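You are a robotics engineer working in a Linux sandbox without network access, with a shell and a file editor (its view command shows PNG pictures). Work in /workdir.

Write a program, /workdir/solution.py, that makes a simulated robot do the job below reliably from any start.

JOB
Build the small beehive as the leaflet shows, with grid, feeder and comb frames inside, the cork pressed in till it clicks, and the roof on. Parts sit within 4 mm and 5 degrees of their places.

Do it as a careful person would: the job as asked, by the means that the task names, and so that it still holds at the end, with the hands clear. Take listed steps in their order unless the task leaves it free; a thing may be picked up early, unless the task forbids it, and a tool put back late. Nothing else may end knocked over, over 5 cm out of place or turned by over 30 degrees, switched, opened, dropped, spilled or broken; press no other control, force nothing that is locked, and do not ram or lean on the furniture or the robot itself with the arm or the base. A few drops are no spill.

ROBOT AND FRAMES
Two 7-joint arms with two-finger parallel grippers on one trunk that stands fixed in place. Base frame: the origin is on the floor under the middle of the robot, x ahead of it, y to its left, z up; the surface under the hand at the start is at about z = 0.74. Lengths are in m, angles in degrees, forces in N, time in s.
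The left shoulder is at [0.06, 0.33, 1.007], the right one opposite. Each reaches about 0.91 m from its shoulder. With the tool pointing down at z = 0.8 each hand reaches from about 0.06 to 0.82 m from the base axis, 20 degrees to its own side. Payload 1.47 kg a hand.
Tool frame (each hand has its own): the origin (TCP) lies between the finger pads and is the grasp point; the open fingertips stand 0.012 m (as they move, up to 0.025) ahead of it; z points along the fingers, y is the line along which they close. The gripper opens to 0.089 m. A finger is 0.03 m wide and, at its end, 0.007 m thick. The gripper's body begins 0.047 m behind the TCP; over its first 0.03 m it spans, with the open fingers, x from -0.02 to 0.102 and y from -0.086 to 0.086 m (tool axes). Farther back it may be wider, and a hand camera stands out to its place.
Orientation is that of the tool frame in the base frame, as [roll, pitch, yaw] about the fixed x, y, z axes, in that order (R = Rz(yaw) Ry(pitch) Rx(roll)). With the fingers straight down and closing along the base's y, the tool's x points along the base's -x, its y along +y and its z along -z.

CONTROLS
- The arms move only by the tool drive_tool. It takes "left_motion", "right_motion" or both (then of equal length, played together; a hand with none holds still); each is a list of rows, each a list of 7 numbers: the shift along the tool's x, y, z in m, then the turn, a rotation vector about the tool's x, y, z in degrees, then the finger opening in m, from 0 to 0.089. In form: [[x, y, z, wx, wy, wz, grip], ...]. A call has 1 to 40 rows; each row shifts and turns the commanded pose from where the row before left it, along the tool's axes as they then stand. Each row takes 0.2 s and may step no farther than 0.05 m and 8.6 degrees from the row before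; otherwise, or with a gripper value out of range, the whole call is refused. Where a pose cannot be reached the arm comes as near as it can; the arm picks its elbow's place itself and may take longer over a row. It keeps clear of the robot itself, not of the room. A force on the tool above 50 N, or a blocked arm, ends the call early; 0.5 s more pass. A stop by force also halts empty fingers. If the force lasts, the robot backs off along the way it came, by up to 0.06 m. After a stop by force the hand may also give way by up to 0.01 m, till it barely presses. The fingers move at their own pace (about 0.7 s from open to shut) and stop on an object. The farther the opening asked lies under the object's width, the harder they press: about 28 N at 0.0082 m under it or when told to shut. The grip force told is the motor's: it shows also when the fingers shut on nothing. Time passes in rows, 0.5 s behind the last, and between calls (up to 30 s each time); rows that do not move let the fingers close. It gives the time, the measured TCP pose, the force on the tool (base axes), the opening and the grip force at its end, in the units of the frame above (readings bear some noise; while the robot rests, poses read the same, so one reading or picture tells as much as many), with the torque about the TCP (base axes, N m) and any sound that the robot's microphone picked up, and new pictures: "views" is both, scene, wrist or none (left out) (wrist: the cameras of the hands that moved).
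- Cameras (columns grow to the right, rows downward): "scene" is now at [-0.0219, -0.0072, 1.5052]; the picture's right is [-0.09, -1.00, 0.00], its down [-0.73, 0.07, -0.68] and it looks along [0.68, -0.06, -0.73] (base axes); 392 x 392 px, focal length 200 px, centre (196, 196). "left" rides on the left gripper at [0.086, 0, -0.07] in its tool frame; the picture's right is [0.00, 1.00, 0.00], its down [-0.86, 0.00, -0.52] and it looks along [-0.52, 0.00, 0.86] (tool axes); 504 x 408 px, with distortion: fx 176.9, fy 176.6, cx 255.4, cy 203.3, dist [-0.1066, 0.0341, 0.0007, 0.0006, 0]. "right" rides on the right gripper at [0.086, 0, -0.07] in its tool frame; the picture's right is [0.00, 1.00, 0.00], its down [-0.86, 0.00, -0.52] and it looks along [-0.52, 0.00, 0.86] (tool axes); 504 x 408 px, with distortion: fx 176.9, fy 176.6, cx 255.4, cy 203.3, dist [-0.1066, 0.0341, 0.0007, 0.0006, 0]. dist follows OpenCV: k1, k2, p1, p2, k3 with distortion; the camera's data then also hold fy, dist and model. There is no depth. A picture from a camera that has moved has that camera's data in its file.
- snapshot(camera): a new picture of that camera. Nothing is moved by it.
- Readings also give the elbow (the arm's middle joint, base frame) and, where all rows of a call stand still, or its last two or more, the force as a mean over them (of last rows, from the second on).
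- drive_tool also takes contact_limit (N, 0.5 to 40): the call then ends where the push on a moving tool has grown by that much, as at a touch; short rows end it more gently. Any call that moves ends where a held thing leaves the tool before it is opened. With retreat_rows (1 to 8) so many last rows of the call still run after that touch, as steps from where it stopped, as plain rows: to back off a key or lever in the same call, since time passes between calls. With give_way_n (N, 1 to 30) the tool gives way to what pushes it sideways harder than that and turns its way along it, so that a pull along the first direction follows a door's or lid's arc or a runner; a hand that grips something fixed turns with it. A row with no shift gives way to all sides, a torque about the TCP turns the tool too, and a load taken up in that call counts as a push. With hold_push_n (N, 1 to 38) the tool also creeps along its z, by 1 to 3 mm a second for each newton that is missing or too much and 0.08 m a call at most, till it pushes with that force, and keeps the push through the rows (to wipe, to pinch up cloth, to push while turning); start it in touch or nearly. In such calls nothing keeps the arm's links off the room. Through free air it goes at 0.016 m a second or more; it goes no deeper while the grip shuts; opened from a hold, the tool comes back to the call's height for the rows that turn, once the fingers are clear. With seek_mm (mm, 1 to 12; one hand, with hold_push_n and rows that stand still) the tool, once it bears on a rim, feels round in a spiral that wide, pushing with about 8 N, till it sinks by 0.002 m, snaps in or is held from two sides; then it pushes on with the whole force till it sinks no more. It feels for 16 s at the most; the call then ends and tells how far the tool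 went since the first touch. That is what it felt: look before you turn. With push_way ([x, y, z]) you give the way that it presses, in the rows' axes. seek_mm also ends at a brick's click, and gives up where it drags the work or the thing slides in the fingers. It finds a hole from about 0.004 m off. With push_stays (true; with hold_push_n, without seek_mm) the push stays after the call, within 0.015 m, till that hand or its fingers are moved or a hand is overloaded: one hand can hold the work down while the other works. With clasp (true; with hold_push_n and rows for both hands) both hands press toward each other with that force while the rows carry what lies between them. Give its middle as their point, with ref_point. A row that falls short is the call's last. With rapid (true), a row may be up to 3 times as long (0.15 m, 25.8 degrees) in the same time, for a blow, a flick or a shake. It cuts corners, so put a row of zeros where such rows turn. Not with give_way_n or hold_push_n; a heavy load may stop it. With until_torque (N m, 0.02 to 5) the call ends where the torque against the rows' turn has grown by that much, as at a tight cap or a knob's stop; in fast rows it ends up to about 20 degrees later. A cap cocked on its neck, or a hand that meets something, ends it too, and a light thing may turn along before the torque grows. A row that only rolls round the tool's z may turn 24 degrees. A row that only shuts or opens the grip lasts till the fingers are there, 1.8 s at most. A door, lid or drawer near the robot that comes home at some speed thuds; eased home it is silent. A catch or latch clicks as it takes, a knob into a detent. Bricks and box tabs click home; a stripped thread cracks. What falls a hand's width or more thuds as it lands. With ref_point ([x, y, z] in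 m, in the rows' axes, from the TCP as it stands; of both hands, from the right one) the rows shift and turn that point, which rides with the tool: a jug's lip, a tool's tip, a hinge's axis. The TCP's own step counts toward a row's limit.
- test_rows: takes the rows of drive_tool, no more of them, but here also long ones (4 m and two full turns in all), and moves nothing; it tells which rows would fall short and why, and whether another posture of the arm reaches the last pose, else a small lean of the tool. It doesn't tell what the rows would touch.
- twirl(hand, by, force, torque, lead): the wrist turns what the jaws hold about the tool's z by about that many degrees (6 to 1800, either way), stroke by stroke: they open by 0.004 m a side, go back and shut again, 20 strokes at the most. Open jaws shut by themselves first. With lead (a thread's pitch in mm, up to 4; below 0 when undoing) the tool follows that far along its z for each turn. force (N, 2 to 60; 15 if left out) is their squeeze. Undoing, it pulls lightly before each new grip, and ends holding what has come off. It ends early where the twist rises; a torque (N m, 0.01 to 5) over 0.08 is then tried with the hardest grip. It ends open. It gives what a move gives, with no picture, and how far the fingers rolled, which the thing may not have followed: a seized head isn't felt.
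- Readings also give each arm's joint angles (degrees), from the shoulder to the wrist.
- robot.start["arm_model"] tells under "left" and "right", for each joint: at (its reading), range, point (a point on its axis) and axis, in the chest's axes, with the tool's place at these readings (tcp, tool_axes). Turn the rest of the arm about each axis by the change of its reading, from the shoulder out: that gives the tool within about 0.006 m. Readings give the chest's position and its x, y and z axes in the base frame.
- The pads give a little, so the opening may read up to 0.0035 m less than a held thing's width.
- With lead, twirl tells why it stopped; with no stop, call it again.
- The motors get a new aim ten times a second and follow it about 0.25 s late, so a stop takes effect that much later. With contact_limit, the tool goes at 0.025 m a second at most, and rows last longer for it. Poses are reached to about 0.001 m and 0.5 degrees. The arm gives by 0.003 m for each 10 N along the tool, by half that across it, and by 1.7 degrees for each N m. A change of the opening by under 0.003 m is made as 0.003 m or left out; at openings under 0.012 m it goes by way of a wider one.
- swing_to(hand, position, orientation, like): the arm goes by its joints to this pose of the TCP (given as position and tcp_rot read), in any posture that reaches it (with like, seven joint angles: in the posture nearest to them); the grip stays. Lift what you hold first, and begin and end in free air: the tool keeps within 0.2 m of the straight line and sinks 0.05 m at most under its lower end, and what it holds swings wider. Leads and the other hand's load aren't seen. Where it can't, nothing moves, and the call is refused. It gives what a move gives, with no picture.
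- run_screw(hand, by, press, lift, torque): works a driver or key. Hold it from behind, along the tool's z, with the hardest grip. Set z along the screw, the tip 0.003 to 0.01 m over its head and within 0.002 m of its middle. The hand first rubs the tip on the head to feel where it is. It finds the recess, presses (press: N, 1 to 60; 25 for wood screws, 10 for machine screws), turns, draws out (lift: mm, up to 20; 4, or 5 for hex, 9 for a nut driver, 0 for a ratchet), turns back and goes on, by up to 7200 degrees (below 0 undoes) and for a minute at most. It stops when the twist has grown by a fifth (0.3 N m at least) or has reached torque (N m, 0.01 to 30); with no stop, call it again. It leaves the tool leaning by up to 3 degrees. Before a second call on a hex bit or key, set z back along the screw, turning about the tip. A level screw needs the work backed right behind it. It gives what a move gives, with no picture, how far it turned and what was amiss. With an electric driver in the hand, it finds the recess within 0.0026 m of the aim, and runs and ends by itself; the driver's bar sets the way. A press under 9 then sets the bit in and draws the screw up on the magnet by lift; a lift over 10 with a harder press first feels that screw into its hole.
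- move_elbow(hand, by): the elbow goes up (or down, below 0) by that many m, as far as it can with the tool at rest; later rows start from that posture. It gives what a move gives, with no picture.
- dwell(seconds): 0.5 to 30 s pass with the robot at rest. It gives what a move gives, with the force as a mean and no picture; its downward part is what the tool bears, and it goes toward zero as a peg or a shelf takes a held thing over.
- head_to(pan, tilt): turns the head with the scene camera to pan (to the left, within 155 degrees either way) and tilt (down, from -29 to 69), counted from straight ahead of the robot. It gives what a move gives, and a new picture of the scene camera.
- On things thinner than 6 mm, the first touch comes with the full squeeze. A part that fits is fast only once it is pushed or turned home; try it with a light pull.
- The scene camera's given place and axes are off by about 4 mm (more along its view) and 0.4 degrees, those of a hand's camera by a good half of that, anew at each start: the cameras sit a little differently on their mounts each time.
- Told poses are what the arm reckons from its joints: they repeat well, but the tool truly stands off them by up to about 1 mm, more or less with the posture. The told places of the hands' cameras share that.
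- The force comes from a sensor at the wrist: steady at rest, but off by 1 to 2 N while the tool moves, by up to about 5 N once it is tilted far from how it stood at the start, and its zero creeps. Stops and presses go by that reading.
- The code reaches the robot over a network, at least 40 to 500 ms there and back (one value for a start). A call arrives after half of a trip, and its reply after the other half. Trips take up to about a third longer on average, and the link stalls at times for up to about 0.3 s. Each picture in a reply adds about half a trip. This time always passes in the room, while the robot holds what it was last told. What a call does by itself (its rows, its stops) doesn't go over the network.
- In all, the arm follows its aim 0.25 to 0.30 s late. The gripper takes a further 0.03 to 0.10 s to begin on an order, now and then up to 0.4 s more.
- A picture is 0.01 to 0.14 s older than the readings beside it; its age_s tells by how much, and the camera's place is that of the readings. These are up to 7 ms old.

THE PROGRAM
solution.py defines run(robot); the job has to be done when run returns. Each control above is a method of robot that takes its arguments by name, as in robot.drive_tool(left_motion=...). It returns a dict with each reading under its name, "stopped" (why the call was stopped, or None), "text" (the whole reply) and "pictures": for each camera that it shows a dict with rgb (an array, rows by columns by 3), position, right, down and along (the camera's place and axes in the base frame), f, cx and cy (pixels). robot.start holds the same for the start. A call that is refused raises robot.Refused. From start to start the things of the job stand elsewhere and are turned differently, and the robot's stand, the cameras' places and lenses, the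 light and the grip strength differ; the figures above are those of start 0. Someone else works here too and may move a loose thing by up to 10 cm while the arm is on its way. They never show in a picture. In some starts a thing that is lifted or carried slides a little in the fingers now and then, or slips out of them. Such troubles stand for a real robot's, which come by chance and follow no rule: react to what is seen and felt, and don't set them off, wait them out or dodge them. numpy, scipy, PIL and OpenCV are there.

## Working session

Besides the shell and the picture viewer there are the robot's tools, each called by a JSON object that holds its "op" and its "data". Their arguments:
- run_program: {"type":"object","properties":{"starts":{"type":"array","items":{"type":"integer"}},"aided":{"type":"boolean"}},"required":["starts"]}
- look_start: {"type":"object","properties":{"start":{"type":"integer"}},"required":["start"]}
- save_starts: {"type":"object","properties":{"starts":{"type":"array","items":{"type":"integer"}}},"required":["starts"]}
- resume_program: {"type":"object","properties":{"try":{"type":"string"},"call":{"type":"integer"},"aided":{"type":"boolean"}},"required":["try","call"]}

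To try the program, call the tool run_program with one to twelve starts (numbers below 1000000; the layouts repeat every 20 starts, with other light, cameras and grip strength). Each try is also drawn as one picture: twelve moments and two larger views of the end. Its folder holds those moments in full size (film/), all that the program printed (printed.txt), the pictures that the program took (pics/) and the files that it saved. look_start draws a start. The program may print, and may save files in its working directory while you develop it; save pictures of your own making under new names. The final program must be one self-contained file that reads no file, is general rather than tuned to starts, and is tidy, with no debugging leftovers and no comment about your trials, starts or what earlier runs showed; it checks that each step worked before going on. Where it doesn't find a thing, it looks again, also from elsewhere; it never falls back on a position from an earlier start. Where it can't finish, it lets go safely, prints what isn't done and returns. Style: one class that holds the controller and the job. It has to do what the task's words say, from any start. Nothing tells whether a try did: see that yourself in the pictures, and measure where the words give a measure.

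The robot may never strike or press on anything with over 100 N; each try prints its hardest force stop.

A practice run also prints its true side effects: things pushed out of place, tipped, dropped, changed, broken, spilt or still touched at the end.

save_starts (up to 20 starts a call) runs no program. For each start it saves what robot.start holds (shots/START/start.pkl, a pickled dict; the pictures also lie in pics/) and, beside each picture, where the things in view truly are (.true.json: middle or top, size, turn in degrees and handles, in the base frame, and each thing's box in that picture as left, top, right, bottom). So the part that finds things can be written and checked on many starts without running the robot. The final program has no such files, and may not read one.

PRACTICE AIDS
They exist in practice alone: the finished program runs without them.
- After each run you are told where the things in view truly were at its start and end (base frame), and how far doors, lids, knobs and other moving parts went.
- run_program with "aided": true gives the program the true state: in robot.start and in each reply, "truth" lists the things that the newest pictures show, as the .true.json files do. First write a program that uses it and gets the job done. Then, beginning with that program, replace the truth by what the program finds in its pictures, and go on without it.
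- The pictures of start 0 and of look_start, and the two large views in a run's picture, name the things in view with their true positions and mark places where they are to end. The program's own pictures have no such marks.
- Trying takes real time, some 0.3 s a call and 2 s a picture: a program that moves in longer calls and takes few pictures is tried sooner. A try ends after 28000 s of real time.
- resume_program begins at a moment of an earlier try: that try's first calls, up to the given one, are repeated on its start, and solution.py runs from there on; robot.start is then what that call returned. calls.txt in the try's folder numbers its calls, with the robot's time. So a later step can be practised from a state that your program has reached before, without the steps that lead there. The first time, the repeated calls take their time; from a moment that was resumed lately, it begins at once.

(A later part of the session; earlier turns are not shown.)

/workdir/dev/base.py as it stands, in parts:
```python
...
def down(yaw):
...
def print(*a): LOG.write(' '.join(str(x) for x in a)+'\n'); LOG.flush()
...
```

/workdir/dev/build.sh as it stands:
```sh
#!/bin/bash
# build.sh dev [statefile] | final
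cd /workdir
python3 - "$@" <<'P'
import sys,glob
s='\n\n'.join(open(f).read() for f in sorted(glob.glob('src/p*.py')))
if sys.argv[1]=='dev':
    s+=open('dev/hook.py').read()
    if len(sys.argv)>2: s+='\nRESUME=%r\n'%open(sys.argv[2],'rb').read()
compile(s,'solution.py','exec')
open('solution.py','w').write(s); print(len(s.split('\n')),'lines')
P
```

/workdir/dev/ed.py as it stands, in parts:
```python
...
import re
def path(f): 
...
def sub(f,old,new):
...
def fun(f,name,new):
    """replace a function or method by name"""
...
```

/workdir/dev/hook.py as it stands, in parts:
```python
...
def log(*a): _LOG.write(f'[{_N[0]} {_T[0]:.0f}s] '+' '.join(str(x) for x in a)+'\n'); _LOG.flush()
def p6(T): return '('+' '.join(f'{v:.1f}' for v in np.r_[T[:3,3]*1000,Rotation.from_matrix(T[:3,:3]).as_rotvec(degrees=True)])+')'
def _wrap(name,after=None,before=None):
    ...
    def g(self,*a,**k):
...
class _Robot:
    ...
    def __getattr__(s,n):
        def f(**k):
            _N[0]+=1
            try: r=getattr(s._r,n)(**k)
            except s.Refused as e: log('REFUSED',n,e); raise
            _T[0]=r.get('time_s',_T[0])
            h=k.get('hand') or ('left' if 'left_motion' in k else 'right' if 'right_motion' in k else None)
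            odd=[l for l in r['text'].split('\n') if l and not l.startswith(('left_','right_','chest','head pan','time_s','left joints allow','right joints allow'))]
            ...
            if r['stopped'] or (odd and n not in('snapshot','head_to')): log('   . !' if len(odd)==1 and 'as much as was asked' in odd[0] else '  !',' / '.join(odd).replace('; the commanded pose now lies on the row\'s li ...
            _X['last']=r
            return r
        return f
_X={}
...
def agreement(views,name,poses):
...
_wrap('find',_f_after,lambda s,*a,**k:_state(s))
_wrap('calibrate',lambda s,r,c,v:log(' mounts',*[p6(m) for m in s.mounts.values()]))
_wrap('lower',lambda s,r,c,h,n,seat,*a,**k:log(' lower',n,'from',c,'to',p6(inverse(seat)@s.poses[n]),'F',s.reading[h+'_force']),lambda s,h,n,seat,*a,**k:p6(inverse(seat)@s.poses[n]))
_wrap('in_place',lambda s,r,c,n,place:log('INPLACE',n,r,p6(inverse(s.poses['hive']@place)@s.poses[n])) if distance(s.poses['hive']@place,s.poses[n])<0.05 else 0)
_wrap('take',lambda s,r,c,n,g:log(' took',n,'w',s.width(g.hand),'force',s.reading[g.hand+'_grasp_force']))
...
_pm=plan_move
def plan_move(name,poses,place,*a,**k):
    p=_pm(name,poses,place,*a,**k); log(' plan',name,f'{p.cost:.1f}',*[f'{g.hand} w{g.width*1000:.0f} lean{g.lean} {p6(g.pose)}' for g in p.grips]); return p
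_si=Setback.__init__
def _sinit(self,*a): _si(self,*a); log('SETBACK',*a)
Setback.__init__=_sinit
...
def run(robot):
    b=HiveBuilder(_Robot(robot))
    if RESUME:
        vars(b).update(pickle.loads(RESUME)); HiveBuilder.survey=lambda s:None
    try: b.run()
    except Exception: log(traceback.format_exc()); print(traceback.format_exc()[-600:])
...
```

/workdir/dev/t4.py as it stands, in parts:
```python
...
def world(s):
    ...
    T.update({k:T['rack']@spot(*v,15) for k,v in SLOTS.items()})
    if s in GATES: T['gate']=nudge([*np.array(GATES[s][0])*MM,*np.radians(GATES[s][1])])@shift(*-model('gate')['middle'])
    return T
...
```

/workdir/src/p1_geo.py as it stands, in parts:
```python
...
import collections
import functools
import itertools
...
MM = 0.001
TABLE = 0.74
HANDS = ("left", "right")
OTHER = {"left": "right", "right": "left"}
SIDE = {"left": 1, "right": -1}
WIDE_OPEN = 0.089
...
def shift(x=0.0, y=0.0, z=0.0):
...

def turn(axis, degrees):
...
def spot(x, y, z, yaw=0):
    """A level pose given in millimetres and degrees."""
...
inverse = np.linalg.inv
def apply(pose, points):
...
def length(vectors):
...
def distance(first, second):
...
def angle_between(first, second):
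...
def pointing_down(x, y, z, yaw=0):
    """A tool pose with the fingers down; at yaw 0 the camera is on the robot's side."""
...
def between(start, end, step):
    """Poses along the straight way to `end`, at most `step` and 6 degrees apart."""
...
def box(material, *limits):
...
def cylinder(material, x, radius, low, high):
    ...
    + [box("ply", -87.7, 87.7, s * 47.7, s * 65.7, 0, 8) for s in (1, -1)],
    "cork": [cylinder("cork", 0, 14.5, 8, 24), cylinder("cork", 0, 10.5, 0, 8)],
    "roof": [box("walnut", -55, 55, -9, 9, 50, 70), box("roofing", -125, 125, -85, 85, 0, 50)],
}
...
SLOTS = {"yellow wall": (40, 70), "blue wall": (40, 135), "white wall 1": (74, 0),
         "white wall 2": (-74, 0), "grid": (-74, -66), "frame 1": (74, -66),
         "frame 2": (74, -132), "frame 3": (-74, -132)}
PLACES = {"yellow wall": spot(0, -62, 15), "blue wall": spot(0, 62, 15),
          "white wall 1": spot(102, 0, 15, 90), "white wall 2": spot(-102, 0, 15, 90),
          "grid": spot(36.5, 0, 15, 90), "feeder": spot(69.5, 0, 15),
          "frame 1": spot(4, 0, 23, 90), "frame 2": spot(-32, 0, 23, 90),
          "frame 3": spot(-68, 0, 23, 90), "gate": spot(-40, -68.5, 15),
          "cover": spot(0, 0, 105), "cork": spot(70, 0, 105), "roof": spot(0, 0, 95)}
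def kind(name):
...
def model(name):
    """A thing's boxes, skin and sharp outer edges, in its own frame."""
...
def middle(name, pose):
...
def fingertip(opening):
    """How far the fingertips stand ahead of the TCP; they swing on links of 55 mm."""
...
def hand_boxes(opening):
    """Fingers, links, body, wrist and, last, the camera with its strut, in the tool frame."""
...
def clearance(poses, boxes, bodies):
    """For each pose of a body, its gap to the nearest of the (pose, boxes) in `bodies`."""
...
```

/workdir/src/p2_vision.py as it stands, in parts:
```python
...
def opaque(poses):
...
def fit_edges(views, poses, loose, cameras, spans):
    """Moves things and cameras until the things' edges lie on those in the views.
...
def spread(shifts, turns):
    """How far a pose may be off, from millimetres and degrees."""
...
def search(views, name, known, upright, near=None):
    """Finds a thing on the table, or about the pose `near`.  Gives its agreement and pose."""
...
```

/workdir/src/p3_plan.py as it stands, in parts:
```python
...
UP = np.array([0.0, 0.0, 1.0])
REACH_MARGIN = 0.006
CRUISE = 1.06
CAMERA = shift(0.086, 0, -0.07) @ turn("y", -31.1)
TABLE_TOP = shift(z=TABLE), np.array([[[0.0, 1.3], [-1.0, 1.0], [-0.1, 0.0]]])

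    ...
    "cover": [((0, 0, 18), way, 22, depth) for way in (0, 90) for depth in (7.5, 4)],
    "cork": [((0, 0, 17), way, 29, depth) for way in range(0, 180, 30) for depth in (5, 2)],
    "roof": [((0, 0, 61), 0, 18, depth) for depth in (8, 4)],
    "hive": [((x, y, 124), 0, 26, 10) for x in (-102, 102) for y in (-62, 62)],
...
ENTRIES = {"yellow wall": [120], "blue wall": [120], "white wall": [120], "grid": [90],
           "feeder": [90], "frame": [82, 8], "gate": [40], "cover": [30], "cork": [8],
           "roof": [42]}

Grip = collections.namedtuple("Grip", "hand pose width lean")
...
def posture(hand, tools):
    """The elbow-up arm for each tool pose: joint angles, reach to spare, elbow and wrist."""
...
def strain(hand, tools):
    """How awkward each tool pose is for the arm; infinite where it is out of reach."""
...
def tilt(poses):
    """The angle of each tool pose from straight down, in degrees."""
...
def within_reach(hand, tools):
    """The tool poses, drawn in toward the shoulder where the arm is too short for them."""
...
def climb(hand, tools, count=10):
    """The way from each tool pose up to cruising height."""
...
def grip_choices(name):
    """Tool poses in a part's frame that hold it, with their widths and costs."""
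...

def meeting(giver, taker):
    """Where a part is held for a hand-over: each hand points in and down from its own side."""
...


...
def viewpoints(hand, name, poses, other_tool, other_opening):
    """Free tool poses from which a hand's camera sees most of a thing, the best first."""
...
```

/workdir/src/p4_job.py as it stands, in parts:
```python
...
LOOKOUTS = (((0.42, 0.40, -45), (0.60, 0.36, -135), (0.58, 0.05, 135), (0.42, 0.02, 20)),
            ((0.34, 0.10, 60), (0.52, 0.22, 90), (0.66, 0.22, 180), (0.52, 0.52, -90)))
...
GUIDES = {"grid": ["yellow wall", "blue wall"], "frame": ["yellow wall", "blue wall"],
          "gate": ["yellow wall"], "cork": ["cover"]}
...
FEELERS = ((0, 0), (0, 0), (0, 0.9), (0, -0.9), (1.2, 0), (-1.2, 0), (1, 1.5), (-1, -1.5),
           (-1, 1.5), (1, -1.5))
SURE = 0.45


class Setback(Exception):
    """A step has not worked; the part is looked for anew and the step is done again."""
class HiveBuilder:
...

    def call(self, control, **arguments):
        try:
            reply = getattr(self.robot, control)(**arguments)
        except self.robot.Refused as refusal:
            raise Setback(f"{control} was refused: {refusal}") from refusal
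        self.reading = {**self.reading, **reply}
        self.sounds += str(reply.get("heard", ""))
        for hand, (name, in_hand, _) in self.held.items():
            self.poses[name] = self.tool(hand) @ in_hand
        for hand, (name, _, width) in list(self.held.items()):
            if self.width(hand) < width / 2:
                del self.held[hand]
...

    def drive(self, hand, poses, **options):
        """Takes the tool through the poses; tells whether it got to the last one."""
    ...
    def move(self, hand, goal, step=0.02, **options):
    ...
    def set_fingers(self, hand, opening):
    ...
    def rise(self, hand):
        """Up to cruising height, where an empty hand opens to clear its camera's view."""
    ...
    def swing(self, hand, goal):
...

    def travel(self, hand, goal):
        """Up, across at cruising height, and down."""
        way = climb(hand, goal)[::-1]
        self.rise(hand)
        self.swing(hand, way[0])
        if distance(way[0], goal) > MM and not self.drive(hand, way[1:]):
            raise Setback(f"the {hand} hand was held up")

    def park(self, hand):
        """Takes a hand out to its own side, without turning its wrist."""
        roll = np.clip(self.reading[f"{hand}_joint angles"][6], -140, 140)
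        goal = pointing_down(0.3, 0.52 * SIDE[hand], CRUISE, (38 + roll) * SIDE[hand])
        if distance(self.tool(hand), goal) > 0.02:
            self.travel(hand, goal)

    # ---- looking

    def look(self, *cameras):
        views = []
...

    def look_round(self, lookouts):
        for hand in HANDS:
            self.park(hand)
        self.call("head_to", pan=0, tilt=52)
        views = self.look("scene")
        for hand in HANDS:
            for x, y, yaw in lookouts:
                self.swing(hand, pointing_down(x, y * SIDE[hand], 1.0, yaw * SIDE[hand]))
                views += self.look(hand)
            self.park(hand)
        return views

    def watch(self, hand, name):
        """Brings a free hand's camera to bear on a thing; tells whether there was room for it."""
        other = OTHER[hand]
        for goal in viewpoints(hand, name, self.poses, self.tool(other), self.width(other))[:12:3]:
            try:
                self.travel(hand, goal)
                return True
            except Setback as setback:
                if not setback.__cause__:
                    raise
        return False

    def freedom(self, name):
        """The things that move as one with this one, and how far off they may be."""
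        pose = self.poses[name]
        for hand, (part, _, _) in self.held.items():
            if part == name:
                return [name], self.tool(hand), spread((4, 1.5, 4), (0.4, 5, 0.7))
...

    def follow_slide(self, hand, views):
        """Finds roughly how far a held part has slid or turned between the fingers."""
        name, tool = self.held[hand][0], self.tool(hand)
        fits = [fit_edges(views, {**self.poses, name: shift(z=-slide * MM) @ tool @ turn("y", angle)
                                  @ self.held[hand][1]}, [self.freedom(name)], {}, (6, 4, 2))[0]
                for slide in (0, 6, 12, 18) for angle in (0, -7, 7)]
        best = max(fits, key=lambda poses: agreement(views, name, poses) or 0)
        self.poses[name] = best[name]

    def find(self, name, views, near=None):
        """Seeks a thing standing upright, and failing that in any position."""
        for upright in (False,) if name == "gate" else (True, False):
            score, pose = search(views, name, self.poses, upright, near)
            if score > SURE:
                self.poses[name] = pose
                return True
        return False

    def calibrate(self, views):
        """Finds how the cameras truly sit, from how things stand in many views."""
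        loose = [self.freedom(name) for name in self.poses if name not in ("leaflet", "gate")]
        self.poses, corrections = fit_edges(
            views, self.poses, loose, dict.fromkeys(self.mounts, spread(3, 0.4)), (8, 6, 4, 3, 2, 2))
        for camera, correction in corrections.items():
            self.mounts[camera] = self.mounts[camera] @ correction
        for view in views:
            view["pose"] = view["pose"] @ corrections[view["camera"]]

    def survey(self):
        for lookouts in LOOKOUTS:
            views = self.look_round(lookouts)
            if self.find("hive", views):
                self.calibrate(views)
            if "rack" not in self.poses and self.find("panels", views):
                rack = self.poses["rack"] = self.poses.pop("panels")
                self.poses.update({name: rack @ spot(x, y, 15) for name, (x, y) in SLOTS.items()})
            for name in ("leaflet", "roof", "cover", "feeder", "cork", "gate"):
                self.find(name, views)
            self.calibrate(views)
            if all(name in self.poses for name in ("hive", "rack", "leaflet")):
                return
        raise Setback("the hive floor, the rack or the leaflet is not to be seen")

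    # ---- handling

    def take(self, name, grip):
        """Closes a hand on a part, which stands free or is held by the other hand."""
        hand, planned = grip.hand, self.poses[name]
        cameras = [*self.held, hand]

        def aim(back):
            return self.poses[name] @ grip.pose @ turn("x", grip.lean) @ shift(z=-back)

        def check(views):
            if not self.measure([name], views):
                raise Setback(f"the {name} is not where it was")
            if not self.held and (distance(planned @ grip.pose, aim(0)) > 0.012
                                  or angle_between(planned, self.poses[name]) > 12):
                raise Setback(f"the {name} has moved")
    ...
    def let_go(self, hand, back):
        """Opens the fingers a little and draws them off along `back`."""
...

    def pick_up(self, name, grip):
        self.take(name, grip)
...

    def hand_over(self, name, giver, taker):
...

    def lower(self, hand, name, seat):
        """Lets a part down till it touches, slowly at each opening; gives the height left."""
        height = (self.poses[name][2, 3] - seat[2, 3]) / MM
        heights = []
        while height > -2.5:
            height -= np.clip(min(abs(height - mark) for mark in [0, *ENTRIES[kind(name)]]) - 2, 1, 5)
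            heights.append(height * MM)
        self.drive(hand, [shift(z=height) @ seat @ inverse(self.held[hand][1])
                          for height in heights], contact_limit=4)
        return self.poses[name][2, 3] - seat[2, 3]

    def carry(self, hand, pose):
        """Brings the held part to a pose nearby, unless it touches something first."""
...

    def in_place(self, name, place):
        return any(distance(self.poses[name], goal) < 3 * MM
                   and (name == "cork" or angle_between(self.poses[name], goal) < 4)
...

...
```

View /workdir/view/a.png

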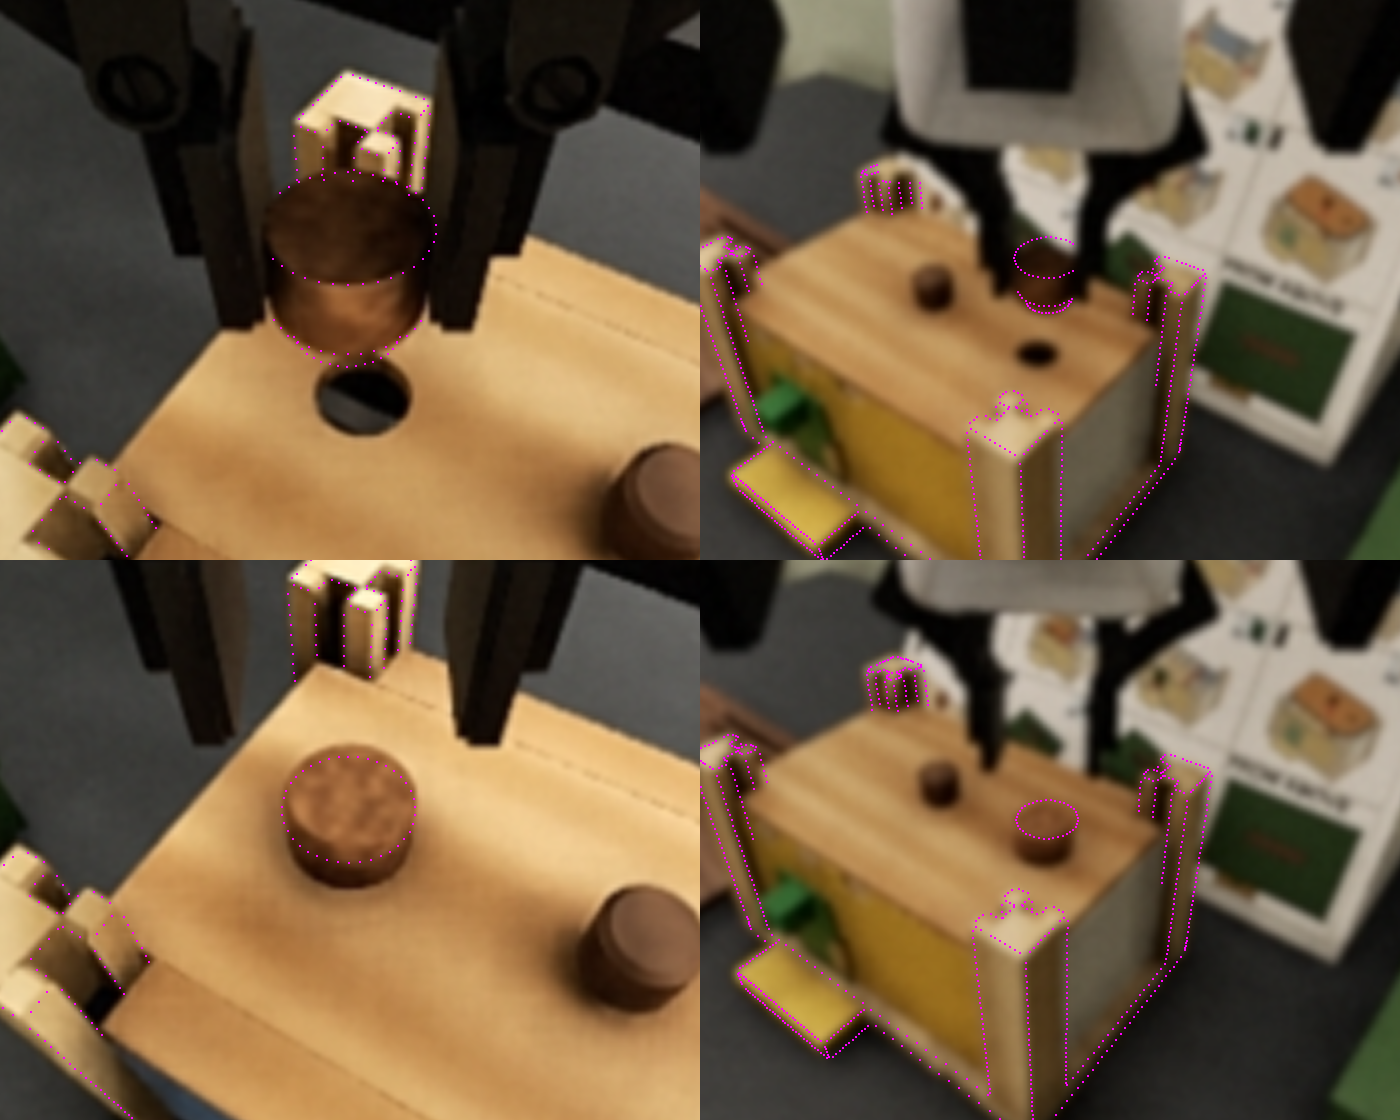

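```bash
cd /workdir/dev; export OMP_NUM_THREADS=1 OPENBLAS_NUM_THREADS=1; cp -r ../src ../dev/src_bak1; cat > /tmp/e.py <<'E'
from ed import *
sub(1,'''[cylinder("cork", 0, 14.5, 8, 24), cylinder("cork", 0, 10.5, 0, 8)]''','''[cylinder("cork", 0, 14, 7, 24), cylinder("cork", 0, 10, 0, 7)]''')
sub(1,'''-55, 55, -9, 9, 50, 70), box("roofing", -125, 125, -85, 85, 0, 50)]''','''-55, 55, -9.5, 9.5, 48, 69.5),
             box("roofing", -125, 125, -85, 85, 0, 48)]''')
sub(3,'''"cork": [((0, 0, 17), way, 29, depth) for way in range(0, 180, 30) for depth in (5, 2)],
    "roof": [((0, 0, 61), 0, 18, depth) for depth in (8, 4)],''','''"cork": [((0, 0, 17), way, 28, depth) for way in range(0, 180, 30) for depth in (6.5, 2)],
    "roof": [((0, 0, 60), 0, 20, depth) for depth in (9.5, 5)],''')
sub(3,'"roof": [42]','"roof": [40]')
sub(3,'''CRUISE = 1.06
''','''CRUISE = 1.06
DRAW = shift(x=-0.04)
''')
fun(3,'hover','''
def above(name, place, height):
    """A part's pose on its way down; the gate runs its foot along the wall to find its guides."""
    lean = (name == "gate") * np.clip((height / MM - 14) / 22, 0, 1)
    return place @ shift(y=1.8 * MM * lean ** 2, z=height) @ turn("x", 4 * lean)


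def hover(name, place):
    """Where a part waits over its place, touching nothing."""
    return above(name, place @ spot(0, -10 * (name == "gate"), 0), (ENTRIES[kind(name)][0] + 8) * MM)
''')
sub(3,'''def meeting(''','''def too_far(poses):
    """Which of hive floor and rack have to be drawn nearer for all walls to be within reach."""
    walls = [name for name in PLACES if "wall" in name]
    for bases in ((), ("hive",), ("rack",), ("rack", "hive")):
        drawn = {name: DRAW @ pose if ("rack" if name in SLOTS else name) in bases else pose
                 for name, pose in poses.items()}
        if all(plan_move(name, drawn, PLACES[name]).grips for name in walls):
            return bases
    return ()


def post_grip(name, poses):
    """The easiest grip on a post of the hive floor or the rack; None if there is none."""
    grips, widths, _ = grip_choices(name)
    tools = poses[name] @ grips
    room = clearance(tools, hand_boxes(widths[0] + 0.01), opaque(poses))
    costs = np.array([np.where(room > 2 * MM, strain(hand, tools) + (tilt(tools) / 30) ** 2, np.inf)
                      for hand in HANDS])
    side, index = np.unravel_index(costs.argmin(), costs.shape)
    return Grip(HANDS[side], grips[index], widths[index], 0) if costs.min() < np.inf else None


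def meeting(''')

sub(4,'''SURE = 0.45
''','''# Levels of agreement between a thing's model and the pictures.
LIKELY, SURE, CERTAIN = 0.3, 0.45, 0.65
''')
fun(4,'call','''
    def call(self, control, **arguments):
        reply = getattr(self.robot, control)(**arguments)
        self.reading = {**self.reading, **reply}
        self.sounds += str(reply.get("heard", ""))
        for hand, (name, in_hand, width) in list(self.held.items()):
            self.poses[name] = self.tool(hand) @ in_hand
            if self.width(hand) < width / 2:
                del self.held[hand]
                raise Setback(f"the {name} has left the fingers")
''')
fun(4,'travel','''
    def travel(self, hand, goal):
        """Up, across at cruising height (if need be by way of the side), and down."""
        way = climb(hand, goal)[::-1]
        self.rise(hand)
        try:
            self.swing(hand, way[0])
        except self.robot.Refused:
            self.park(hand)
            self.swing(hand, parking(hand, posture(hand, way[0])["joints"][6]))
            self.swing(hand, way[0])
        if distance(way[0], goal) > MM and not self.drive(hand, way[1:]):
            raise Setback(f"the {hand} hand was held up")
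''')
fun(4,'park','''
    def park(self, hand):
        goal = parking(hand, self.reading[f"{hand}_joint angles"][6])
        self.rise(hand)
        if distance(self.tool(hand), goal) > 0.02:
            self.swing(hand, goal)
''')
sub(3,'''def above(''','''def parking(hand, roll):
    """A tool pose out at the hand's own side, with the last joint near `roll`."""
    return pointing_down(0.3, 0.52 * SIDE[hand], CRUISE, (38 + np.clip(roll, -140, 140)) * SIDE[hand])


def above(''')
fun(4,'look_round','''
    def look_round(self, lookouts):
        self.clear_hands()
        self.call("head_to", pan=0, tilt=52)
        views = self.look("scene")
        for hand in HANDS:
            for x, y, yaw in () if hand in self.held else lookouts:
                self.swing(hand, pointing_down(x, y * SIDE[hand], 1.0, yaw * SIDE[hand]))
                views += self.look(hand)
            self.park(hand)
        return views
''')
sub(4,'''    # ---- looking
''','''    def clear_hands(self):
        for hand in HANDS:
            if hand not in self.held and not self.opening[hand]:
                self.set_fingers(hand, self.width(hand) + 0.008)
        for hand in sorted(HANDS, key=lambda side: -self.tool(side)[2, 3]):
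            self.park(hand)

    # ---- looking
''')
fun(4,'watch','''
    def watch(self, hand, name):
        """Brings a free hand's camera to bear on a thing; tells whether there was room for it."""
        other = OTHER[hand]
        for goal in viewpoints(hand, name, self.poses, self.tool(other), self.width(other))[:12:3]:
            with contextlib.suppress(self.robot.Refused):
                self.travel(hand, goal)
                return True
        return False

    def riders(self, name):
        """The parts that stand in the hive or in the rack."""
        if name == "rack" and name in self.poses:
            return [part for part, slot in SLOTS.items() if part in self.poses
                    and distance(self.poses[part], self.poses[name] @ spot(*slot, 15)) < 0.012]
        return self.built if name == "hive" else []
''')
sub(1,'import functools','import contextlib\nimport functools')
fun(4,'measure','''
    def measure(self, names, views, loose=None, spans=(8, 6, 4, 3, 2, 2), level=SURE):
        """Refines the poses of things; gives the names of those that the views bear out."""
        loose = loose or [self.freedom(name) for name in names]
        cameras = {view["camera"]: spread(0.7, 0.12) for view in views}
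        cameras[views[0]["camera"]] = spread(0.1, 0.03)
        poses, slack = fit_edges(views, self.poses, loose, cameras, spans)
        views = [{**view, "pose": view["pose"] @ slack[view["camera"]]} for view in views]
        seen = [name for name in names if (agreement(views, name, poses) or 0) > level]
        for name, (group, _, _) in zip(names, loose):
            if name in seen:
                self.poses.update({member: poses[member] for member in group})
        for hand, (name, _, width) in self.held.items():
            self.held[hand] = name, inverse(self.tool(hand)) @ self.poses[name], width
        return seen
''')
fun(4,'follow_slide','''
    def follow_slide(self, hand, views):
        """Finds roughly how far a held part has slid or turned between the fingers."""
        name, _, width = self.held[hand]
        pivot = self.tool(hand) @ shift(z=fingertip(width) - 0.01)
        best, start = 0.0, self.poses[name]
        for angle, slide in itertools.product((0, -7, 7, -15, 15, -25, 25), (0, 6, -6, 12, 18)):
            guess = shift(z=-slide * MM) @ pivot @ turn("y", angle) @ inverse(pivot) @ start
            poses, _ = fit_edges(views, {**self.poses, name: guess}, [self.freedom(name)],
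                                 {views[-1]["camera"]: spread(0.7, 0.12)}, (6, 4, 2))
            score = (agreement(views, name, poses) or 0) - (abs(angle) + abs(slide)) / 400
            if score > max(best, LIKELY):
                best, self.poses[name] = score, poses[name]
            if best > 0.85 or (best > CERTAIN and abs(angle) > 7):
                break
''')
fun(4,'find','''
    def find(self, name, views):
        """Confirms a thing where it was, or seeks it: upright, and failing that in any position."""
        former, riders = self.poses.get(name), self.riders(name)
        if former is not None and self.measure([name], views, level=CERTAIN):
            return True
        known = {other: pose for other, pose in self.poses.items() if other not in riders}
        best = (0.0 if former is None else agreement(views, name, self.poses) or 0.0), former
        for upright in (False,) if name == "gate" or name in SLOTS else (True, False):
            if best[0] < CERTAIN and (upright or name in PLACES):
                best = max(best, search(views, name, known, upright), key=lambda found: found[0])
        if best[0] > SURE:
            self.poses.update({rider: best[1] @ inverse(former) @ self.poses[rider]
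                               for rider in riders})
            self.poses[name] = best[1]
        return best[0] > SURE
''')
fun(4,'calibrate','''
    def calibrate(self, views):
        """Finds how the cameras truly sit, from how things stand in many views."""
        loose = [self.freedom(name) for name in self.poses
                 if name not in ("leaflet", "gate", *self.built)]
        self.poses, corrections = fit_edges(
            views, self.poses, loose, dict.fromkeys(self.mounts, spread(3, 0.4)), (8, 6, 4, 3, 2, 2))
        for camera, correction in corrections.items():
            self.mounts[camera] = self.mounts[camera] @ correction
        for view in views:
            view["pose"] = view["pose"] @ corrections[view["camera"]]
''')
fun(4,'survey','''
    def survey(self):
        """Finds all things from scratch, calibrating the cameras on the way."""
        for lookouts in LOOKOUTS:
            views, self.poses = self.look_round(lookouts), {}
            if self.find("hive", views):
                self.calibrate(views)
            if self.find("panels", views):
                rack = self.poses["rack"] = self.poses.pop("panels")
                self.poses.update({name: rack @ spot(x, y, 15) for name, (x, y) in SLOTS.items()})
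            for name in ("leaflet", "roof", "cover", "feeder", "cork", "gate"):
                self.find(name, views)
            self.calibrate(views)
            if all(name in self.poses for name in ("hive", "rack", "leaflet")):
                return
        raise Setback("the hive floor, the rack or the leaflet is not to be seen")

    def look_again(self, wanted):
        """Brings all poses up to date, till the hive and the wanted part have been seen."""
        held = [name for name, _, _ in self.held.values()]
        for lookouts in LOOKOUTS:
            views = self.look_round(lookouts)
            names = [name for name in ("hive", "rack", "leaflet", *PLACES)
                     if name not in (*self.built, *held)]
            missing = [name for name in sorted(names, key=wanted.__eq__)
                       if not self.find(name, views)]
            if "hive" not in missing and wanted not in missing:
                return
        raise Setback(f"the hive or the {wanted} is not to be seen")
''')
sub(4,'''    def pick_up(self''','''    def draw_nearer(self, name):
        """Slides the hive floor or the rack a little toward the robot by one of its posts."""
        grip = post_grip(name, self.poses)
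        if grip is None:
            raise Setback(f"the {name} is out of reach")
        self.park(OTHER[grip.hand])
        self.take(name, grip)
        self.move(grip.hand, DRAW @ self.tool(grip.hand), step=0.003)
        self.let_go(grip.hand, 0.05 * UP)

    def pick_up(self''')
fun(4,'sight','''
    def sight(self, name, cameras, level=SURE):
        """Measures the held part, the hive and the parts that guide it."""
        views = self.look(*cameras)
        self.follow_slide(cameras[0], views)
        if len(self.measure([name, "hive"], views, level=level)) < 2:
            raise Setback(f"the {name} or the hive is not where it should be")
        guides = GUIDES.get(kind(name))
        if guides:
            loose = [([guide], self.poses[guide], spread((1, 0.5, 0), (0.2, 0, 0.2)))
                     for guide in guides]
            loose += [(["hive"], self.poses["hive"], spread(0, 0)), self.freedom(name)]
            self.measure([*guides, "hive", name], views, loose, (3, 2, 2), level)
''')
fun(4,'lower','''
    def lower(self, hand, name, seat):
        """Lets a part down till it touches, slowly at each opening."""
        height = (self.poses[name][2, 3] - seat[2, 3]) / MM
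        way = []
        while height > -3:
            height -= np.clip(min(abs(height - mark) for mark in [0, *ENTRIES[kind(name)]]) - 2, 1, 5)
            way.append(above(name, seat, height * MM) @ inverse(self.held[hand][1]))
        self.drive(hand, way, contact_limit=4)
''')
fun(4,'put_in','''
    def in_place(self, name, place, slack=1.0):
        off = inverse(self.seat(name, place)) @ self.poses[name]
        return (length(middle(name, off)[:2] - model(name)["middle"][:2]) < 3 * MM * slack
                and off[2, 3] < (8 if name == "cork" else 2.5) * MM * slack
                and angle_between(np.eye(4), off) < (8 if name == "cork" else 2.5) * slack)

    def clicked(self):
        return "snap" in self.sounds or "click" in self.sounds

    def press_cork(self, hand):
        """Presses on the cork with the shut fingers till it clicks."""
        yaws = np.arange(0, 360, 15)
        tools = np.array([pointing_down(*apply(self.poses["cork"], 0.024 * UP), yaw) for yaw in yaws]
                         ) @ shift(z=-fingertip(0))
        tool = tools[np.argmin(strain(hand, tools)
                               + [angle_between(self.tool(hand), tool) / 90 for tool in tools])]
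        self.move(hand, shift(z=0.03) @ tool)
        self.set_fingers(hand, 0)
        self.move(hand, shift(z=0.004) @ tool)
        self.drive(hand, between(self.tool(hand), shift(z=-0.022) @ tool, 0.7 * MM), contact_limit=40)
        self.move(hand, shift(z=0.04) @ tool)
        if not self.clicked():
            raise Setback("the cork has not clicked")

    def put_in(self, name, hand, place):
        waiting = shift(z=0.02) @ hover(name, self.seat(name, place))
        self.travel(hand, within_reach(hand, waiting @ inverse(self.held[hand][1])))
        cameras = [hand, OTHER[hand] if self.watch(OTHER[hand], name) else "scene"]
        self.sight(name, cameras)
        self.sounds = ""
        marks = np.array(ENTRIES[kind(name)]) * MM
        height = marks[0]
        for along, across in FEELERS:
            seat = self.seat(name, place) @ spot(along, across, 0)
            self.carry(hand, above(name, seat, height + 7 * MM))
            self.carry(hand, above(name, seat, height + 4 * MM))
            self.lower(hand, name, seat)
            if name == "cork":
                self.drive(hand, [self.tool(hand)] * 10, hold_push_n=37, seek_mm=3,
                           push_way=(-self.tool(hand)[2, :3]).tolist())
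                if self.clicked():
                    break
            self.sight(name, cameras, LIKELY)
            if self.in_place(name, place):
                break
            foot = model(name)["corners"] * [1, 1, 0]
            height = min(apply(inverse(seat) @ self.poses[name], foot)[:, 2].max(), marks[0])
            self.move(hand, shift(z=0.005) @ self.tool(hand))
        else:
            raise Setback(f"the {name} does not go in")
        self.let_go(hand, 0.05 * UP)
        if name == "cork" and not self.clicked():
            self.press_cork(hand)
        self.poses[name] = self.seat(name, place)
        loose = [([name], self.poses[name], spread((2, 1, 1), (0.2, 1, 0.5))), self.freedom("hive")]
        seen = self.measure([name, "hive"], self.look(*cameras), loose, (4, 3, 2, 2), LIKELY)
        self.park(OTHER[hand])
        if name not in seen or not self.in_place(name, place, slack=1.5):
            raise Setback(f"the {name} has not stayed in its place")

    def set_down(self, hand):
        """Puts the held part down on the freest piece of table nearby."""
        name, tool = self.held[hand][0], self.tool(hand)
        drop = apply(self.poses[name], model(name)["corners"])[:, 2].min() - TABLE - 0.015
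        tools = np.array([shift(x - tool[0, 3], y - tool[1, 3], -drop) @ tool
                          for x in np.arange(0.34, 0.7, 0.04) for y in np.arange(-0.56, 0.57, 0.04)])
        bodies = opaque({other: pose for other, pose in self.poses.items() if other != name})
        room = np.minimum(clearance(tools, hand_boxes(WIDE_OPEN), bodies),
                          clearance(tools @ self.held[hand][1], model(name)["boxes"], bodies))
        self.travel(hand, tools[np.argmin(strain(hand, tools) - np.minimum(room, 0.08) * 50
                                          + length(tools[:, :2, 3] - tool[:2, 3]))])
        self.carry(hand, shift(z=-0.03) @ self.poses[name])
        self.let_go(hand, 0.05 * UP)
''')
s=open(path(4)).read(); i=s.index('    def in_place(self, name, place):\n        return any'); 
s=s[:i]+'''    # ---- the job

    def choose(self, step):
        """The loose part that is easiest to bring to the place of this step, and the plan for it."""
        plans = {name: plan_move(name, self.poses, PLACES[step]) for name in self.poses
                 if kind(name) == kind(step) and name not in self.built}
        name = min(plans, key=lambda part: plans[part].cost, default=None)
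        if name is None or not plans[name].grips:
            raise Setback(f"there is no way to fetch the {step}")
        return name, plans[name]

    def install(self, step):
        name, plan = step, None
        for _ in range(5):
            try:
                if not self.held:
                    name, plan = self.choose(step)
                    self.park(OTHER[plan.grips[0].hand])
                    self.pick_up(name, plan.grips[0])
                if plan.grips[-1].hand not in self.held:
                    self.hand_over(name, *plan.grips)
                self.put_in(name, plan.grips[-1].hand, plan.place)
            except (Setback, self.robot.Refused) as trouble:
                print(f"Setback: {trouble}.")
                self.look_again(name)
                if (self.held or not plan or not self.in_place(name, plan.place, slack=1.3)
                        or (name == "cork" and not self.clicked())):
                    continue
            self.built.append(name)
            return
        raise Setback(f"the {step} could not be built in")

    def run(self):
        try:
            self.survey()
            bases = too_far(self.poses)
            for name in bases:
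                self.draw_nearer(name)
            if bases:
                self.survey()
            for step in list(PLACES)[len(self.built):]:
                self.install(step)
            print("The hive is built.")
        except (Setback, self.robot.Refused) as trouble:
            print(f"Stopped: {trouble}. Not done: {', '.join(list(PLACES)[len(self.built):])}.")
        for hand in list(self.held):
            with contextlib.suppress(Setback, self.robot.Refused):
                self.set_down(hand)
        with contextlib.suppress(Setback, self.robot.Refused):
            self.clear_hands()


def run(robot):
    HiveBuilder(robot).run()
'''
open(path(4),'w').write(s)
sub('/workdir/dev/hook.py',"""_wrap('in_place',lambda s,r,c,n,place:log('INPLACE',n,r,p6(inverse(s.poses['hive']@place)@s.poses[n])) if distance(s.poses['hive']@place,s.poses[n])<0.05 else 0)""",
"""_TN={'hive floor':'hive','yellow hive wall':'yellow wall','blue hive wall':'blue wall','white hive wall':'white wall','red queen grid':'grid','comb frame':'frame','green entrance gate':'gate','bee feeder':'feeder','inner cover':'cover','hive roof':'roof','cork':'cork'}
def _truth(s,n,place):
    th=sum(_X.get('truth',[])[-2:],[]); H=[t for t in th if t['name']=='hive floor']; P=[t for t in th if _TN.get(t['name'])==kind(n)]
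    if not H or not P: return '-'
    h=s.poses['hive'].copy(); h[:3,3]=np.array(H[0]['centre'])-h[:3,:3]@model('hive')['middle']; h[2,3]=TABLE
    t=min(P,key=lambda t:length(np.array(t['centre'])-middle(n,s.poses[n])))
    return f"{((apply(inverse(h@place),np.array(t['centre']))-model(n)['middle'])*1000).round(1)} yaw {(t['yaw']-H[0]['yaw']+45)%90-45:.0f} tilt {t.get('tilt')}"
_wrap('in_place',lambda s,r,c,n,place,slack=1:log('INPLACE' if slack>1 else ' seated',n,r,p6(inverse(s.poses['hive']@place)@s.poses[n]),'truth',_truth(s,n,place)))""")
sub('/workdir/dev/hook.py',"""            _X['last']=r
""","""            if n=='snapshot': _X.setdefault('truth',[]).append(r.get('truth') or [])
""")
sub('/workdir/dev/hook.py',"""HiveBuilder.survey=lambda s:None""","""HiveBuilder.survey=lambda s:None; globals()['too_far']=lambda p:()""")
E
PYTHONPATH=. python3 /tmp/e.py; python3 - <<'E'
from t4 import *
for s in (2,4,13,14):
    T=world(s); t=time.time(); b=too_far(T); print(s,b,round(time.time()-t,1))
    for n in b: g=post_grip(n,T); print(n,g and (g.hand,p6(g.pose)))
E
(python3 t4.py 0 2 4 8 11 > /tmp/a.txt & python3 t4.py 12 14 15 18 19 > /tmp/b.txt; wait; cat /tmp/a.txt /tmp/b.txt | sed 's/ye.*|ga/ga/')
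```

```text
2 ('rack', 'hive') 2.0
rack ('left', array([-110. ,   92. ,   64.9,    0. ,  180. ,    0. ]))
hive ('right', array([102. , -62. , 138.9,   0. , 180. ,   0. ]))
4 () 1.3
13 () 1.1
14 () 1.4
0: gae 4.6 l2w44>r8w18|cor 0.2 r0|cok 0.5 l0|rof 0.0 r0| 9
2: gae 5.3 r2w44>l15w18|cor 0.1 r0|cok 0.6 r0|rof 0.3 r0| 7
4: gae 6.6 l40w4>r8w18|cor 0.1 r0|cok 1.4 r8|rof 0.0 r0| 8
8: gae inf |cor 0.0 r0|cok 0.6 r0|rof 0.0 r0| 8
11: gae inf |cor 0.1 r0|cok 0.9 l8|rof 0.0 r0| 9
12: gae inf |cor 0.1 r0|cok 0.5 l0|rof 0.0 r0| 8
14: gae 4.4 l2w44>r8w18|cor 0.1 r0|cok 0.5 r0|rof 0.0 r0| 8
15: gae 4.4 l2w44>r8w18|cor 0.3 r0|cok 0.8 l0|rof 0.0 r0| 10
18: gae 4.8 l9w44>r8w18|cor 0.3 r0|cok 0.5 l0|rof 0.0 r0| 10
19: gae 5.2 l9w44>r8w18|cor 0.3 r0|cok 0.5 r0|rof 0.0 r0| 12
```

```bash
cd /workdir/dev; export OMP_NUM_THREADS=1 OPENBLAS_NUM_THREADS=1; cat > t7.py <<'E'
from t4 import *
G,W,C=grip_choices('gate')
for s in (8,11,12,0,7):
    T=world(s)
    for k in PLACES:
        if k=='gate': break
        T[k]=T['hive']@PLACES[k]
    T.pop('gate',None); P=T['hive']@PLACES['gate']; Hh=hover('gate',P)
    print(s,'gate at',p6(P)[:2],'leaflet',p6(T['leaflet'])[:2])
    for h in HANDS:
        for i,g in enumerate(G):
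            hb=hand_boxes(W[i]+.006)
            if tilt(P@g)>62: continue
            c=clearance(P@g,hb,opaque({k:v for k,v in T.items() if k!='leaflet'}))[0]
            if c<0 : continue
            l=clearance(np.array([P@g,Hh@g]),hb,opaque({'leaflet':T['leaflet']}))
            sp=posture(h,np.array([P@g,above('gate',P,.044)@g,Hh@g]))
            if sp['spare'][0]>0.0 and l[0]>0: print('  ',h,f'w{W[i]*1000:.0f}',p6(g)[:3],'axis',g[:3,2].round(2),'cam',g[1,0].round(1),'room',round(c*1000,1),'leaf',(l*1000).round(),'spare',(sp['spare']*1000).round(),'J7',sp['joints'][0,6].round())
E
python3 t7.py | head -70
```

```text
Traceback (most recent call last):
  File "/workdir/dev/t7.py", line 9, in <module>
    print(s,'gate at',p6(P)[:2],'leaflet',p6(T['leaflet'])[:2])
                                             ~^^^^^^^^^^^
KeyError: 'leaflet'
```

```bash
cd /workdir/dev; export OMP_NUM_THREADS=1 OPENBLAS_NUM_THREADS=1; python3 - <<'E'
from t4 import *
for s in range(20):
    T=world(s); print(s,(T['leaflet'][:2,3]*1000-T['hive'][:2,3]*1000).round() if 'leaflet' in T else None,end='; ')
E
sed -i "s/    if s in GATES: T\['gate'\]/    if 'leaflet' not in T: T['leaflet']=shift(*T['hive'][:3,3])@shift(0.2)@turn('z',-90)@shift(0,-.018-.076)@turn('x',-30)\n&/" t4.py; python3 t7.py | head -50
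```

```text
0 None; 1 None; 2 None; 3 None; 4 None; 5 None; 6 [131.  21.]; 7 None; 8 None; 9 None; 10 None; 11 None; 12 None; 13 None; 14 None; 15 None; 16 [209. -95.]; 17 None; 18 None; 19 [164. -18.]; 8 gate at [ 703.6 -179.9] leaflet [ 733.4 -157.6]
   right w18 [ -0.  -21.3  74.8] axis [ 0.    0.13 -0.99] cam 1.0 room 4.2 leaf [23. 32.] spare [  5. -23. -33.] J7 179.0
   right w18 [  0. -22.  77.] axis [-0. -0. -1.] cam 1.0 room 2.5 leaf [21. 34.] spare [38. 10. -1.] J7 179.0
   right w18 [ -0.  -24.6  76.8] axis [ 0.    0.13 -0.99] cam 1.0 room 6.6 leaf [21. 31.] spare [  2. -26. -37.] J7 179.0
11 gate at [ 696.  -157.4] leaflet [ 738.1 -110.4]
   right w18 [ -0.  -21.3  74.8] axis [ 0.    0.13 -0.99] cam 1.0 room 4.2 leaf [35. 43.] spare [ 10. -16. -26.] J7 -161.0
   right w18 [  0. -22.  77.] axis [-0. -0. -1.] cam 1.0 room 2.5 leaf [33. 46.] spare [41. 15.  5.] J7 -159.0
   right w18 [ -0.  -24.6  76.8] axis [ 0.    0.13 -0.99] cam 1.0 room 6.6 leaf [33. 41.] spare [  7. -20. -30.] J7 -161.0
12 gate at [693.6 -86.5] leaflet [ 740.4 -139.3]
   right w18 [ -0.  -21.3  74.8] axis [ 0.    0.13 -0.99] cam -1.0 room 4.2 leaf [35. 53.] spare [  7. -14. -21.] J7 -47.0
   right w18 [ -0.  -21.3  74.8] axis [ 0.    0.13 -0.99] cam 1.0 room 4.2 leaf [35. 53.] spare [  7. -14. -21.] J7 133.0
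   right w18 [ -0.  -24.6  76.8] axis [ 0.    0.13 -0.99] cam -1.0 room 6.6 leaf [35. 53.] spare [  4. -16. -24.] J7 -47.0
   right w18 [ -0. -22.  77.] axis [ 0.  0. -1.] cam -1.0 room 2.5 leaf [38. 56.] spare [28.  8.  0.] J7 -50.0
   right w18 [  0. -22.  77.] axis [-0. -0. -1.] cam 1.0 room 2.5 leaf [38. 56.] spare [28.  8.  0.] J7 130.0
   right w18 [ -0.  -24.6  76.8] axis [ 0.    0.13 -0.99] cam 1.0 room 6.6 leaf [35. 53.] spare [  4. -16. -24.] J7 133.0
0 gate at [ 632.2 -163.8] leaflet [ 681.4 -108.4]
   right w18 [ -0.  -21.3  74.8] axis [ 0.    0.13 -0.99] cam 1.0 room 4.2 leaf [40. 49.] spare [76. 51. 41.] J7 -154.0
   right w18 [ -0. -22.  77.] axis [ 0.  0. -1.] cam -1.0 room 2.5 leaf [3. 8.] spare [105.  79.  70.] J7 29.0
   right w18 [  0. -22.  77.] axis [-0. -0. -1.] cam 1.0 room 2.5 leaf [38. 51.] spare [105.  79.  70.] J7 -151.0
   right w18 [ -0.  -24.6  76.8] axis [ 0.    0.13 -0.99] cam 1.0 room 6.6 leaf [38. 47.] spare [73. 47. 38.] J7 -154.0
   right w18 [ -0.  -27.2  76.3] axis [ 0.    0.26 -0.97] cam 1.0 room 8.7 leaf [28. 33.] spare [41. 16.  6.] J7 -156.0
   right w18 [ -0.  -29.7  75.5] axis [ 0.    0.38 -0.92] cam 0.9 room 8.8 leaf [14. 20.] spare [  9. -15. -25.] J7 -156.0
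7 gate at [ 595.  -180.9] leaflet [ 646.6 -238.6]
   left w18 [ -0.  -34.6  66. ] axis [ 0.    0.87 -0.5 ] cam -0.5 room 2.0 leaf [11. 29.] spare [60. 64. 66.] J7 62.0
   left w18 [ -0.  -33.3  68. ] axis [ 0.    0.79 -0.61] cam -0.6 room 6.9 leaf [18. 35.] spare [60. 63. 65.] J7 69.0
   left w18 [ -0.  -31.7  69.7] axis [ 0.    0.71 -0.71] cam -0.7 room 6.0 leaf [25. 43.] spare [57. 60. 62.] J7 76.0
   left w18 [ -0.  -30.   71.3] axis [ 0.    0.61 -0.79] cam -0.8 room 5.4 leaf [29. 48.] spare [52. 55. 58.] J7 84.0
   left w18 [ -0.  -21.3  74.8] axis [ 0.    0.13 -0.99] cam -1.0 room 4.2 leaf [40. 60.] spare [ 8. 12. 15.] J7 115.0
   left w18 [ -0.  -21.3  74.8] axis [ 0.    0.13 -0.99] cam 1.0 room 4.2 leaf [40. 60.] spare [ 8. 12. 15.] J7 -65.0
   left w18 [ -0.  -30.   71.3] axis [ 0.    0.61 -0.79] cam 0.8 room 5.4 leaf [29. 48.] spare [52. 55. 58.] J7 -96.0
   left w18 [ -0.  -31.7  69.7] axis [ 0.    0.71 -0.71] cam 0.7 room 6.0 leaf [25. 45.] spare [57. 60. 62.] J7 -104.0
   left w18 [ -0.  -33.3  68. ] axis [ 0.    0.79 -0.61] cam 0.6 room 6.9 leaf [22. 41.] spare [60. 63. 65.] J7 -111.0
   left w18 [ -0.  -34.6  66. ] axis [ 0.    0.87 -0.5 ] cam 0.5 room 8.0 leaf [18. 35.] spare [60. 64. 66.] J7 -118.0
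   left w18 [ -0.  -39.3  67. ] axis [ 0.    0.87 -0.5 ] cam -0.5 room 3.0 leaf [11. 28.] spare [61. 65. 67.] J7 62.0
   left w18 [ -0.  -37.9  69.2] axis [ 0.    0.79 -0.61] cam -0.6 room 9.6 leaf [18. 35.] spare [61. 64. 66.] J7 68.0
   left w18 [ -0.  -36.1  71.1] axis [ 0.    0.71 -0.71] cam -0.7 room 10.4 leaf [25. 42.] spare [58. 61. 63.] J7 76.0
   left w18 [ -0.  -34.2  72.9] axis [ 0.    0.61 -0.79] cam -0.8 room 9.6 leaf [29. 48.] spare [54. 56. 59.] J7 84.0
   left w18 [ -0.  -32.   74.3] axis [ 0.    0.5  -0.87] cam -0.9 room 9.1 leaf [32. 51.] spare [46. 49. 52.] J7 93.0
   left w18 [ -0.  -29.7  75.5] axis [ 0.    0.38 -0.92] cam -0.9 room 8.8 leaf [35. 54.] spare [37. 39. 42.] J7 101.0
   left w18 [ -0.  -27.2  76.3] axis [ 0.    0.26 -0.97] cam -1.0 room 8.7 leaf [38. 57.] spare [24. 27. 30.] J7 109.0
   left w18 [ -0.  -24.6  76.8] axis [ 0.    0.13 -0.99] cam -1.0 room 6.6 leaf [41. 60.] spare [ 9. 13. 16.] J7 115.0
   left w18 [ -0.  -24.6  76.8] axis [ 0.    0.13 -0.99] cam 1.0 room 6.6 leaf [41. 60.] spare [ 9. 13. 16.] J7 -65.0
   left w18 [ -0.  -27.2  76.3] axis [ 0.    0.26 -0.97] cam 1.0 room 8.7 leaf [38. 57.] spare [24. 27. 30.] J7 -71.0
   left w18 [ -0.  -29.7  75.5] axis [ 0.    0.38 -0.92] cam 0.9 room 8.8 leaf [35. 54.] spare [37. 39. 42.] J7 -79.0
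   left w18 [ -0.  -32.   74.3] axis [ 0.    0.5  -0.87] cam 0.9 room 9.1 leaf [32. 51.] spare [46. 49. 52.] J7 -87.0
   left w18 [ -0.  -34.2  72.9] axis [ 0.    0.61 -0.79] cam 0.8 room 9.6 leaf [29. 48.] spare [54. 56. 59.] J7 -96.0
   left w18 [ -0.  -36.1  71.1] axis [ 0.    0.71 -0.71] cam 0.7 room 10.4 leaf [25. 44.] spare [58. 61. 63.] J7 -104.0
   left w18 [ -0.  -37.9  69.2] axis [ 0.    0.79 -0.61] cam 0.6 room 11.5 leaf [22. 41.] spare [61. 64. 66.] J7 -112.0
   left w18 [ -0.  -39.3  67. ] axis [ 0.    0.87 -0.5 ] cam 0.5 room 12.7 leaf [18. 34.] spare [61. 65. 67.] J7 -118.0
   right w18 [ -0.  -33.3  68. ] axis [ 0.    0.79 -0.61] cam -0.6 room 6.9 leaf [18. 35.] spare [14.  3. -4.] J7 -42.0Exception ignored on flushing sys.stdout:
BrokenPipeError: [Errno 32] Broken pipe
```

```bash
cd /workdir/dev; export OMP_NUM_THREADS=1 OPENBLAS_NUM_THREADS=1; cat > /tmp/e.py <<'E'
from ed import *
fun(3,'too_far','''
def too_far(poses):
    """Which of hive floor and rack are best drawn nearer before the job begins."""
    totals = {}
    for bases in ((), ("hive",), ("rack",), ("rack", "hive")):
        world = {name: DRAW @ pose if ("rack" if name in SLOTS else name) in bases else pose
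                 for name, pose in poses.items()}
        costs = []
        for name, place in PLACES.items():
            costs.append(plan_move(name, world, place).cost if name in world else 0)
            world[name] = world["hive"] @ place
        totals[bases] = np.minimum(costs, 50).sum() + 5 * len(bases)
        if totals[bases] < (50 if bases else 12):
            break
    return min(totals, key=totals.get)
''')
sub('/workdir/dev/hook.py',"""    p=_pm(name,poses,place,*a,**k); log(""","""    p=_pm(name,poses,place,*a,**k)
    if 'far' in _X: _X['far'].append(f'{p.cost:.1f}'+(' |' if name=='roof' else '')); return p
    log(""")
sub('/workdir/dev/hook.py',"""_si=Setback""","""_tf=too_far
def too_far(p):
    _X['far']=[]; r=_tf(p); log(' too_far',r,*_X.pop('far')); return r
_si=Setback""")
E
PYTHONPATH=. python3 /tmp/e.py; cd ..; dev/build.sh dev; python3 -m pyflakes solution.py 2>&1 | head
```

```text
1457 lines
python3.13: No module named pyflakes
```

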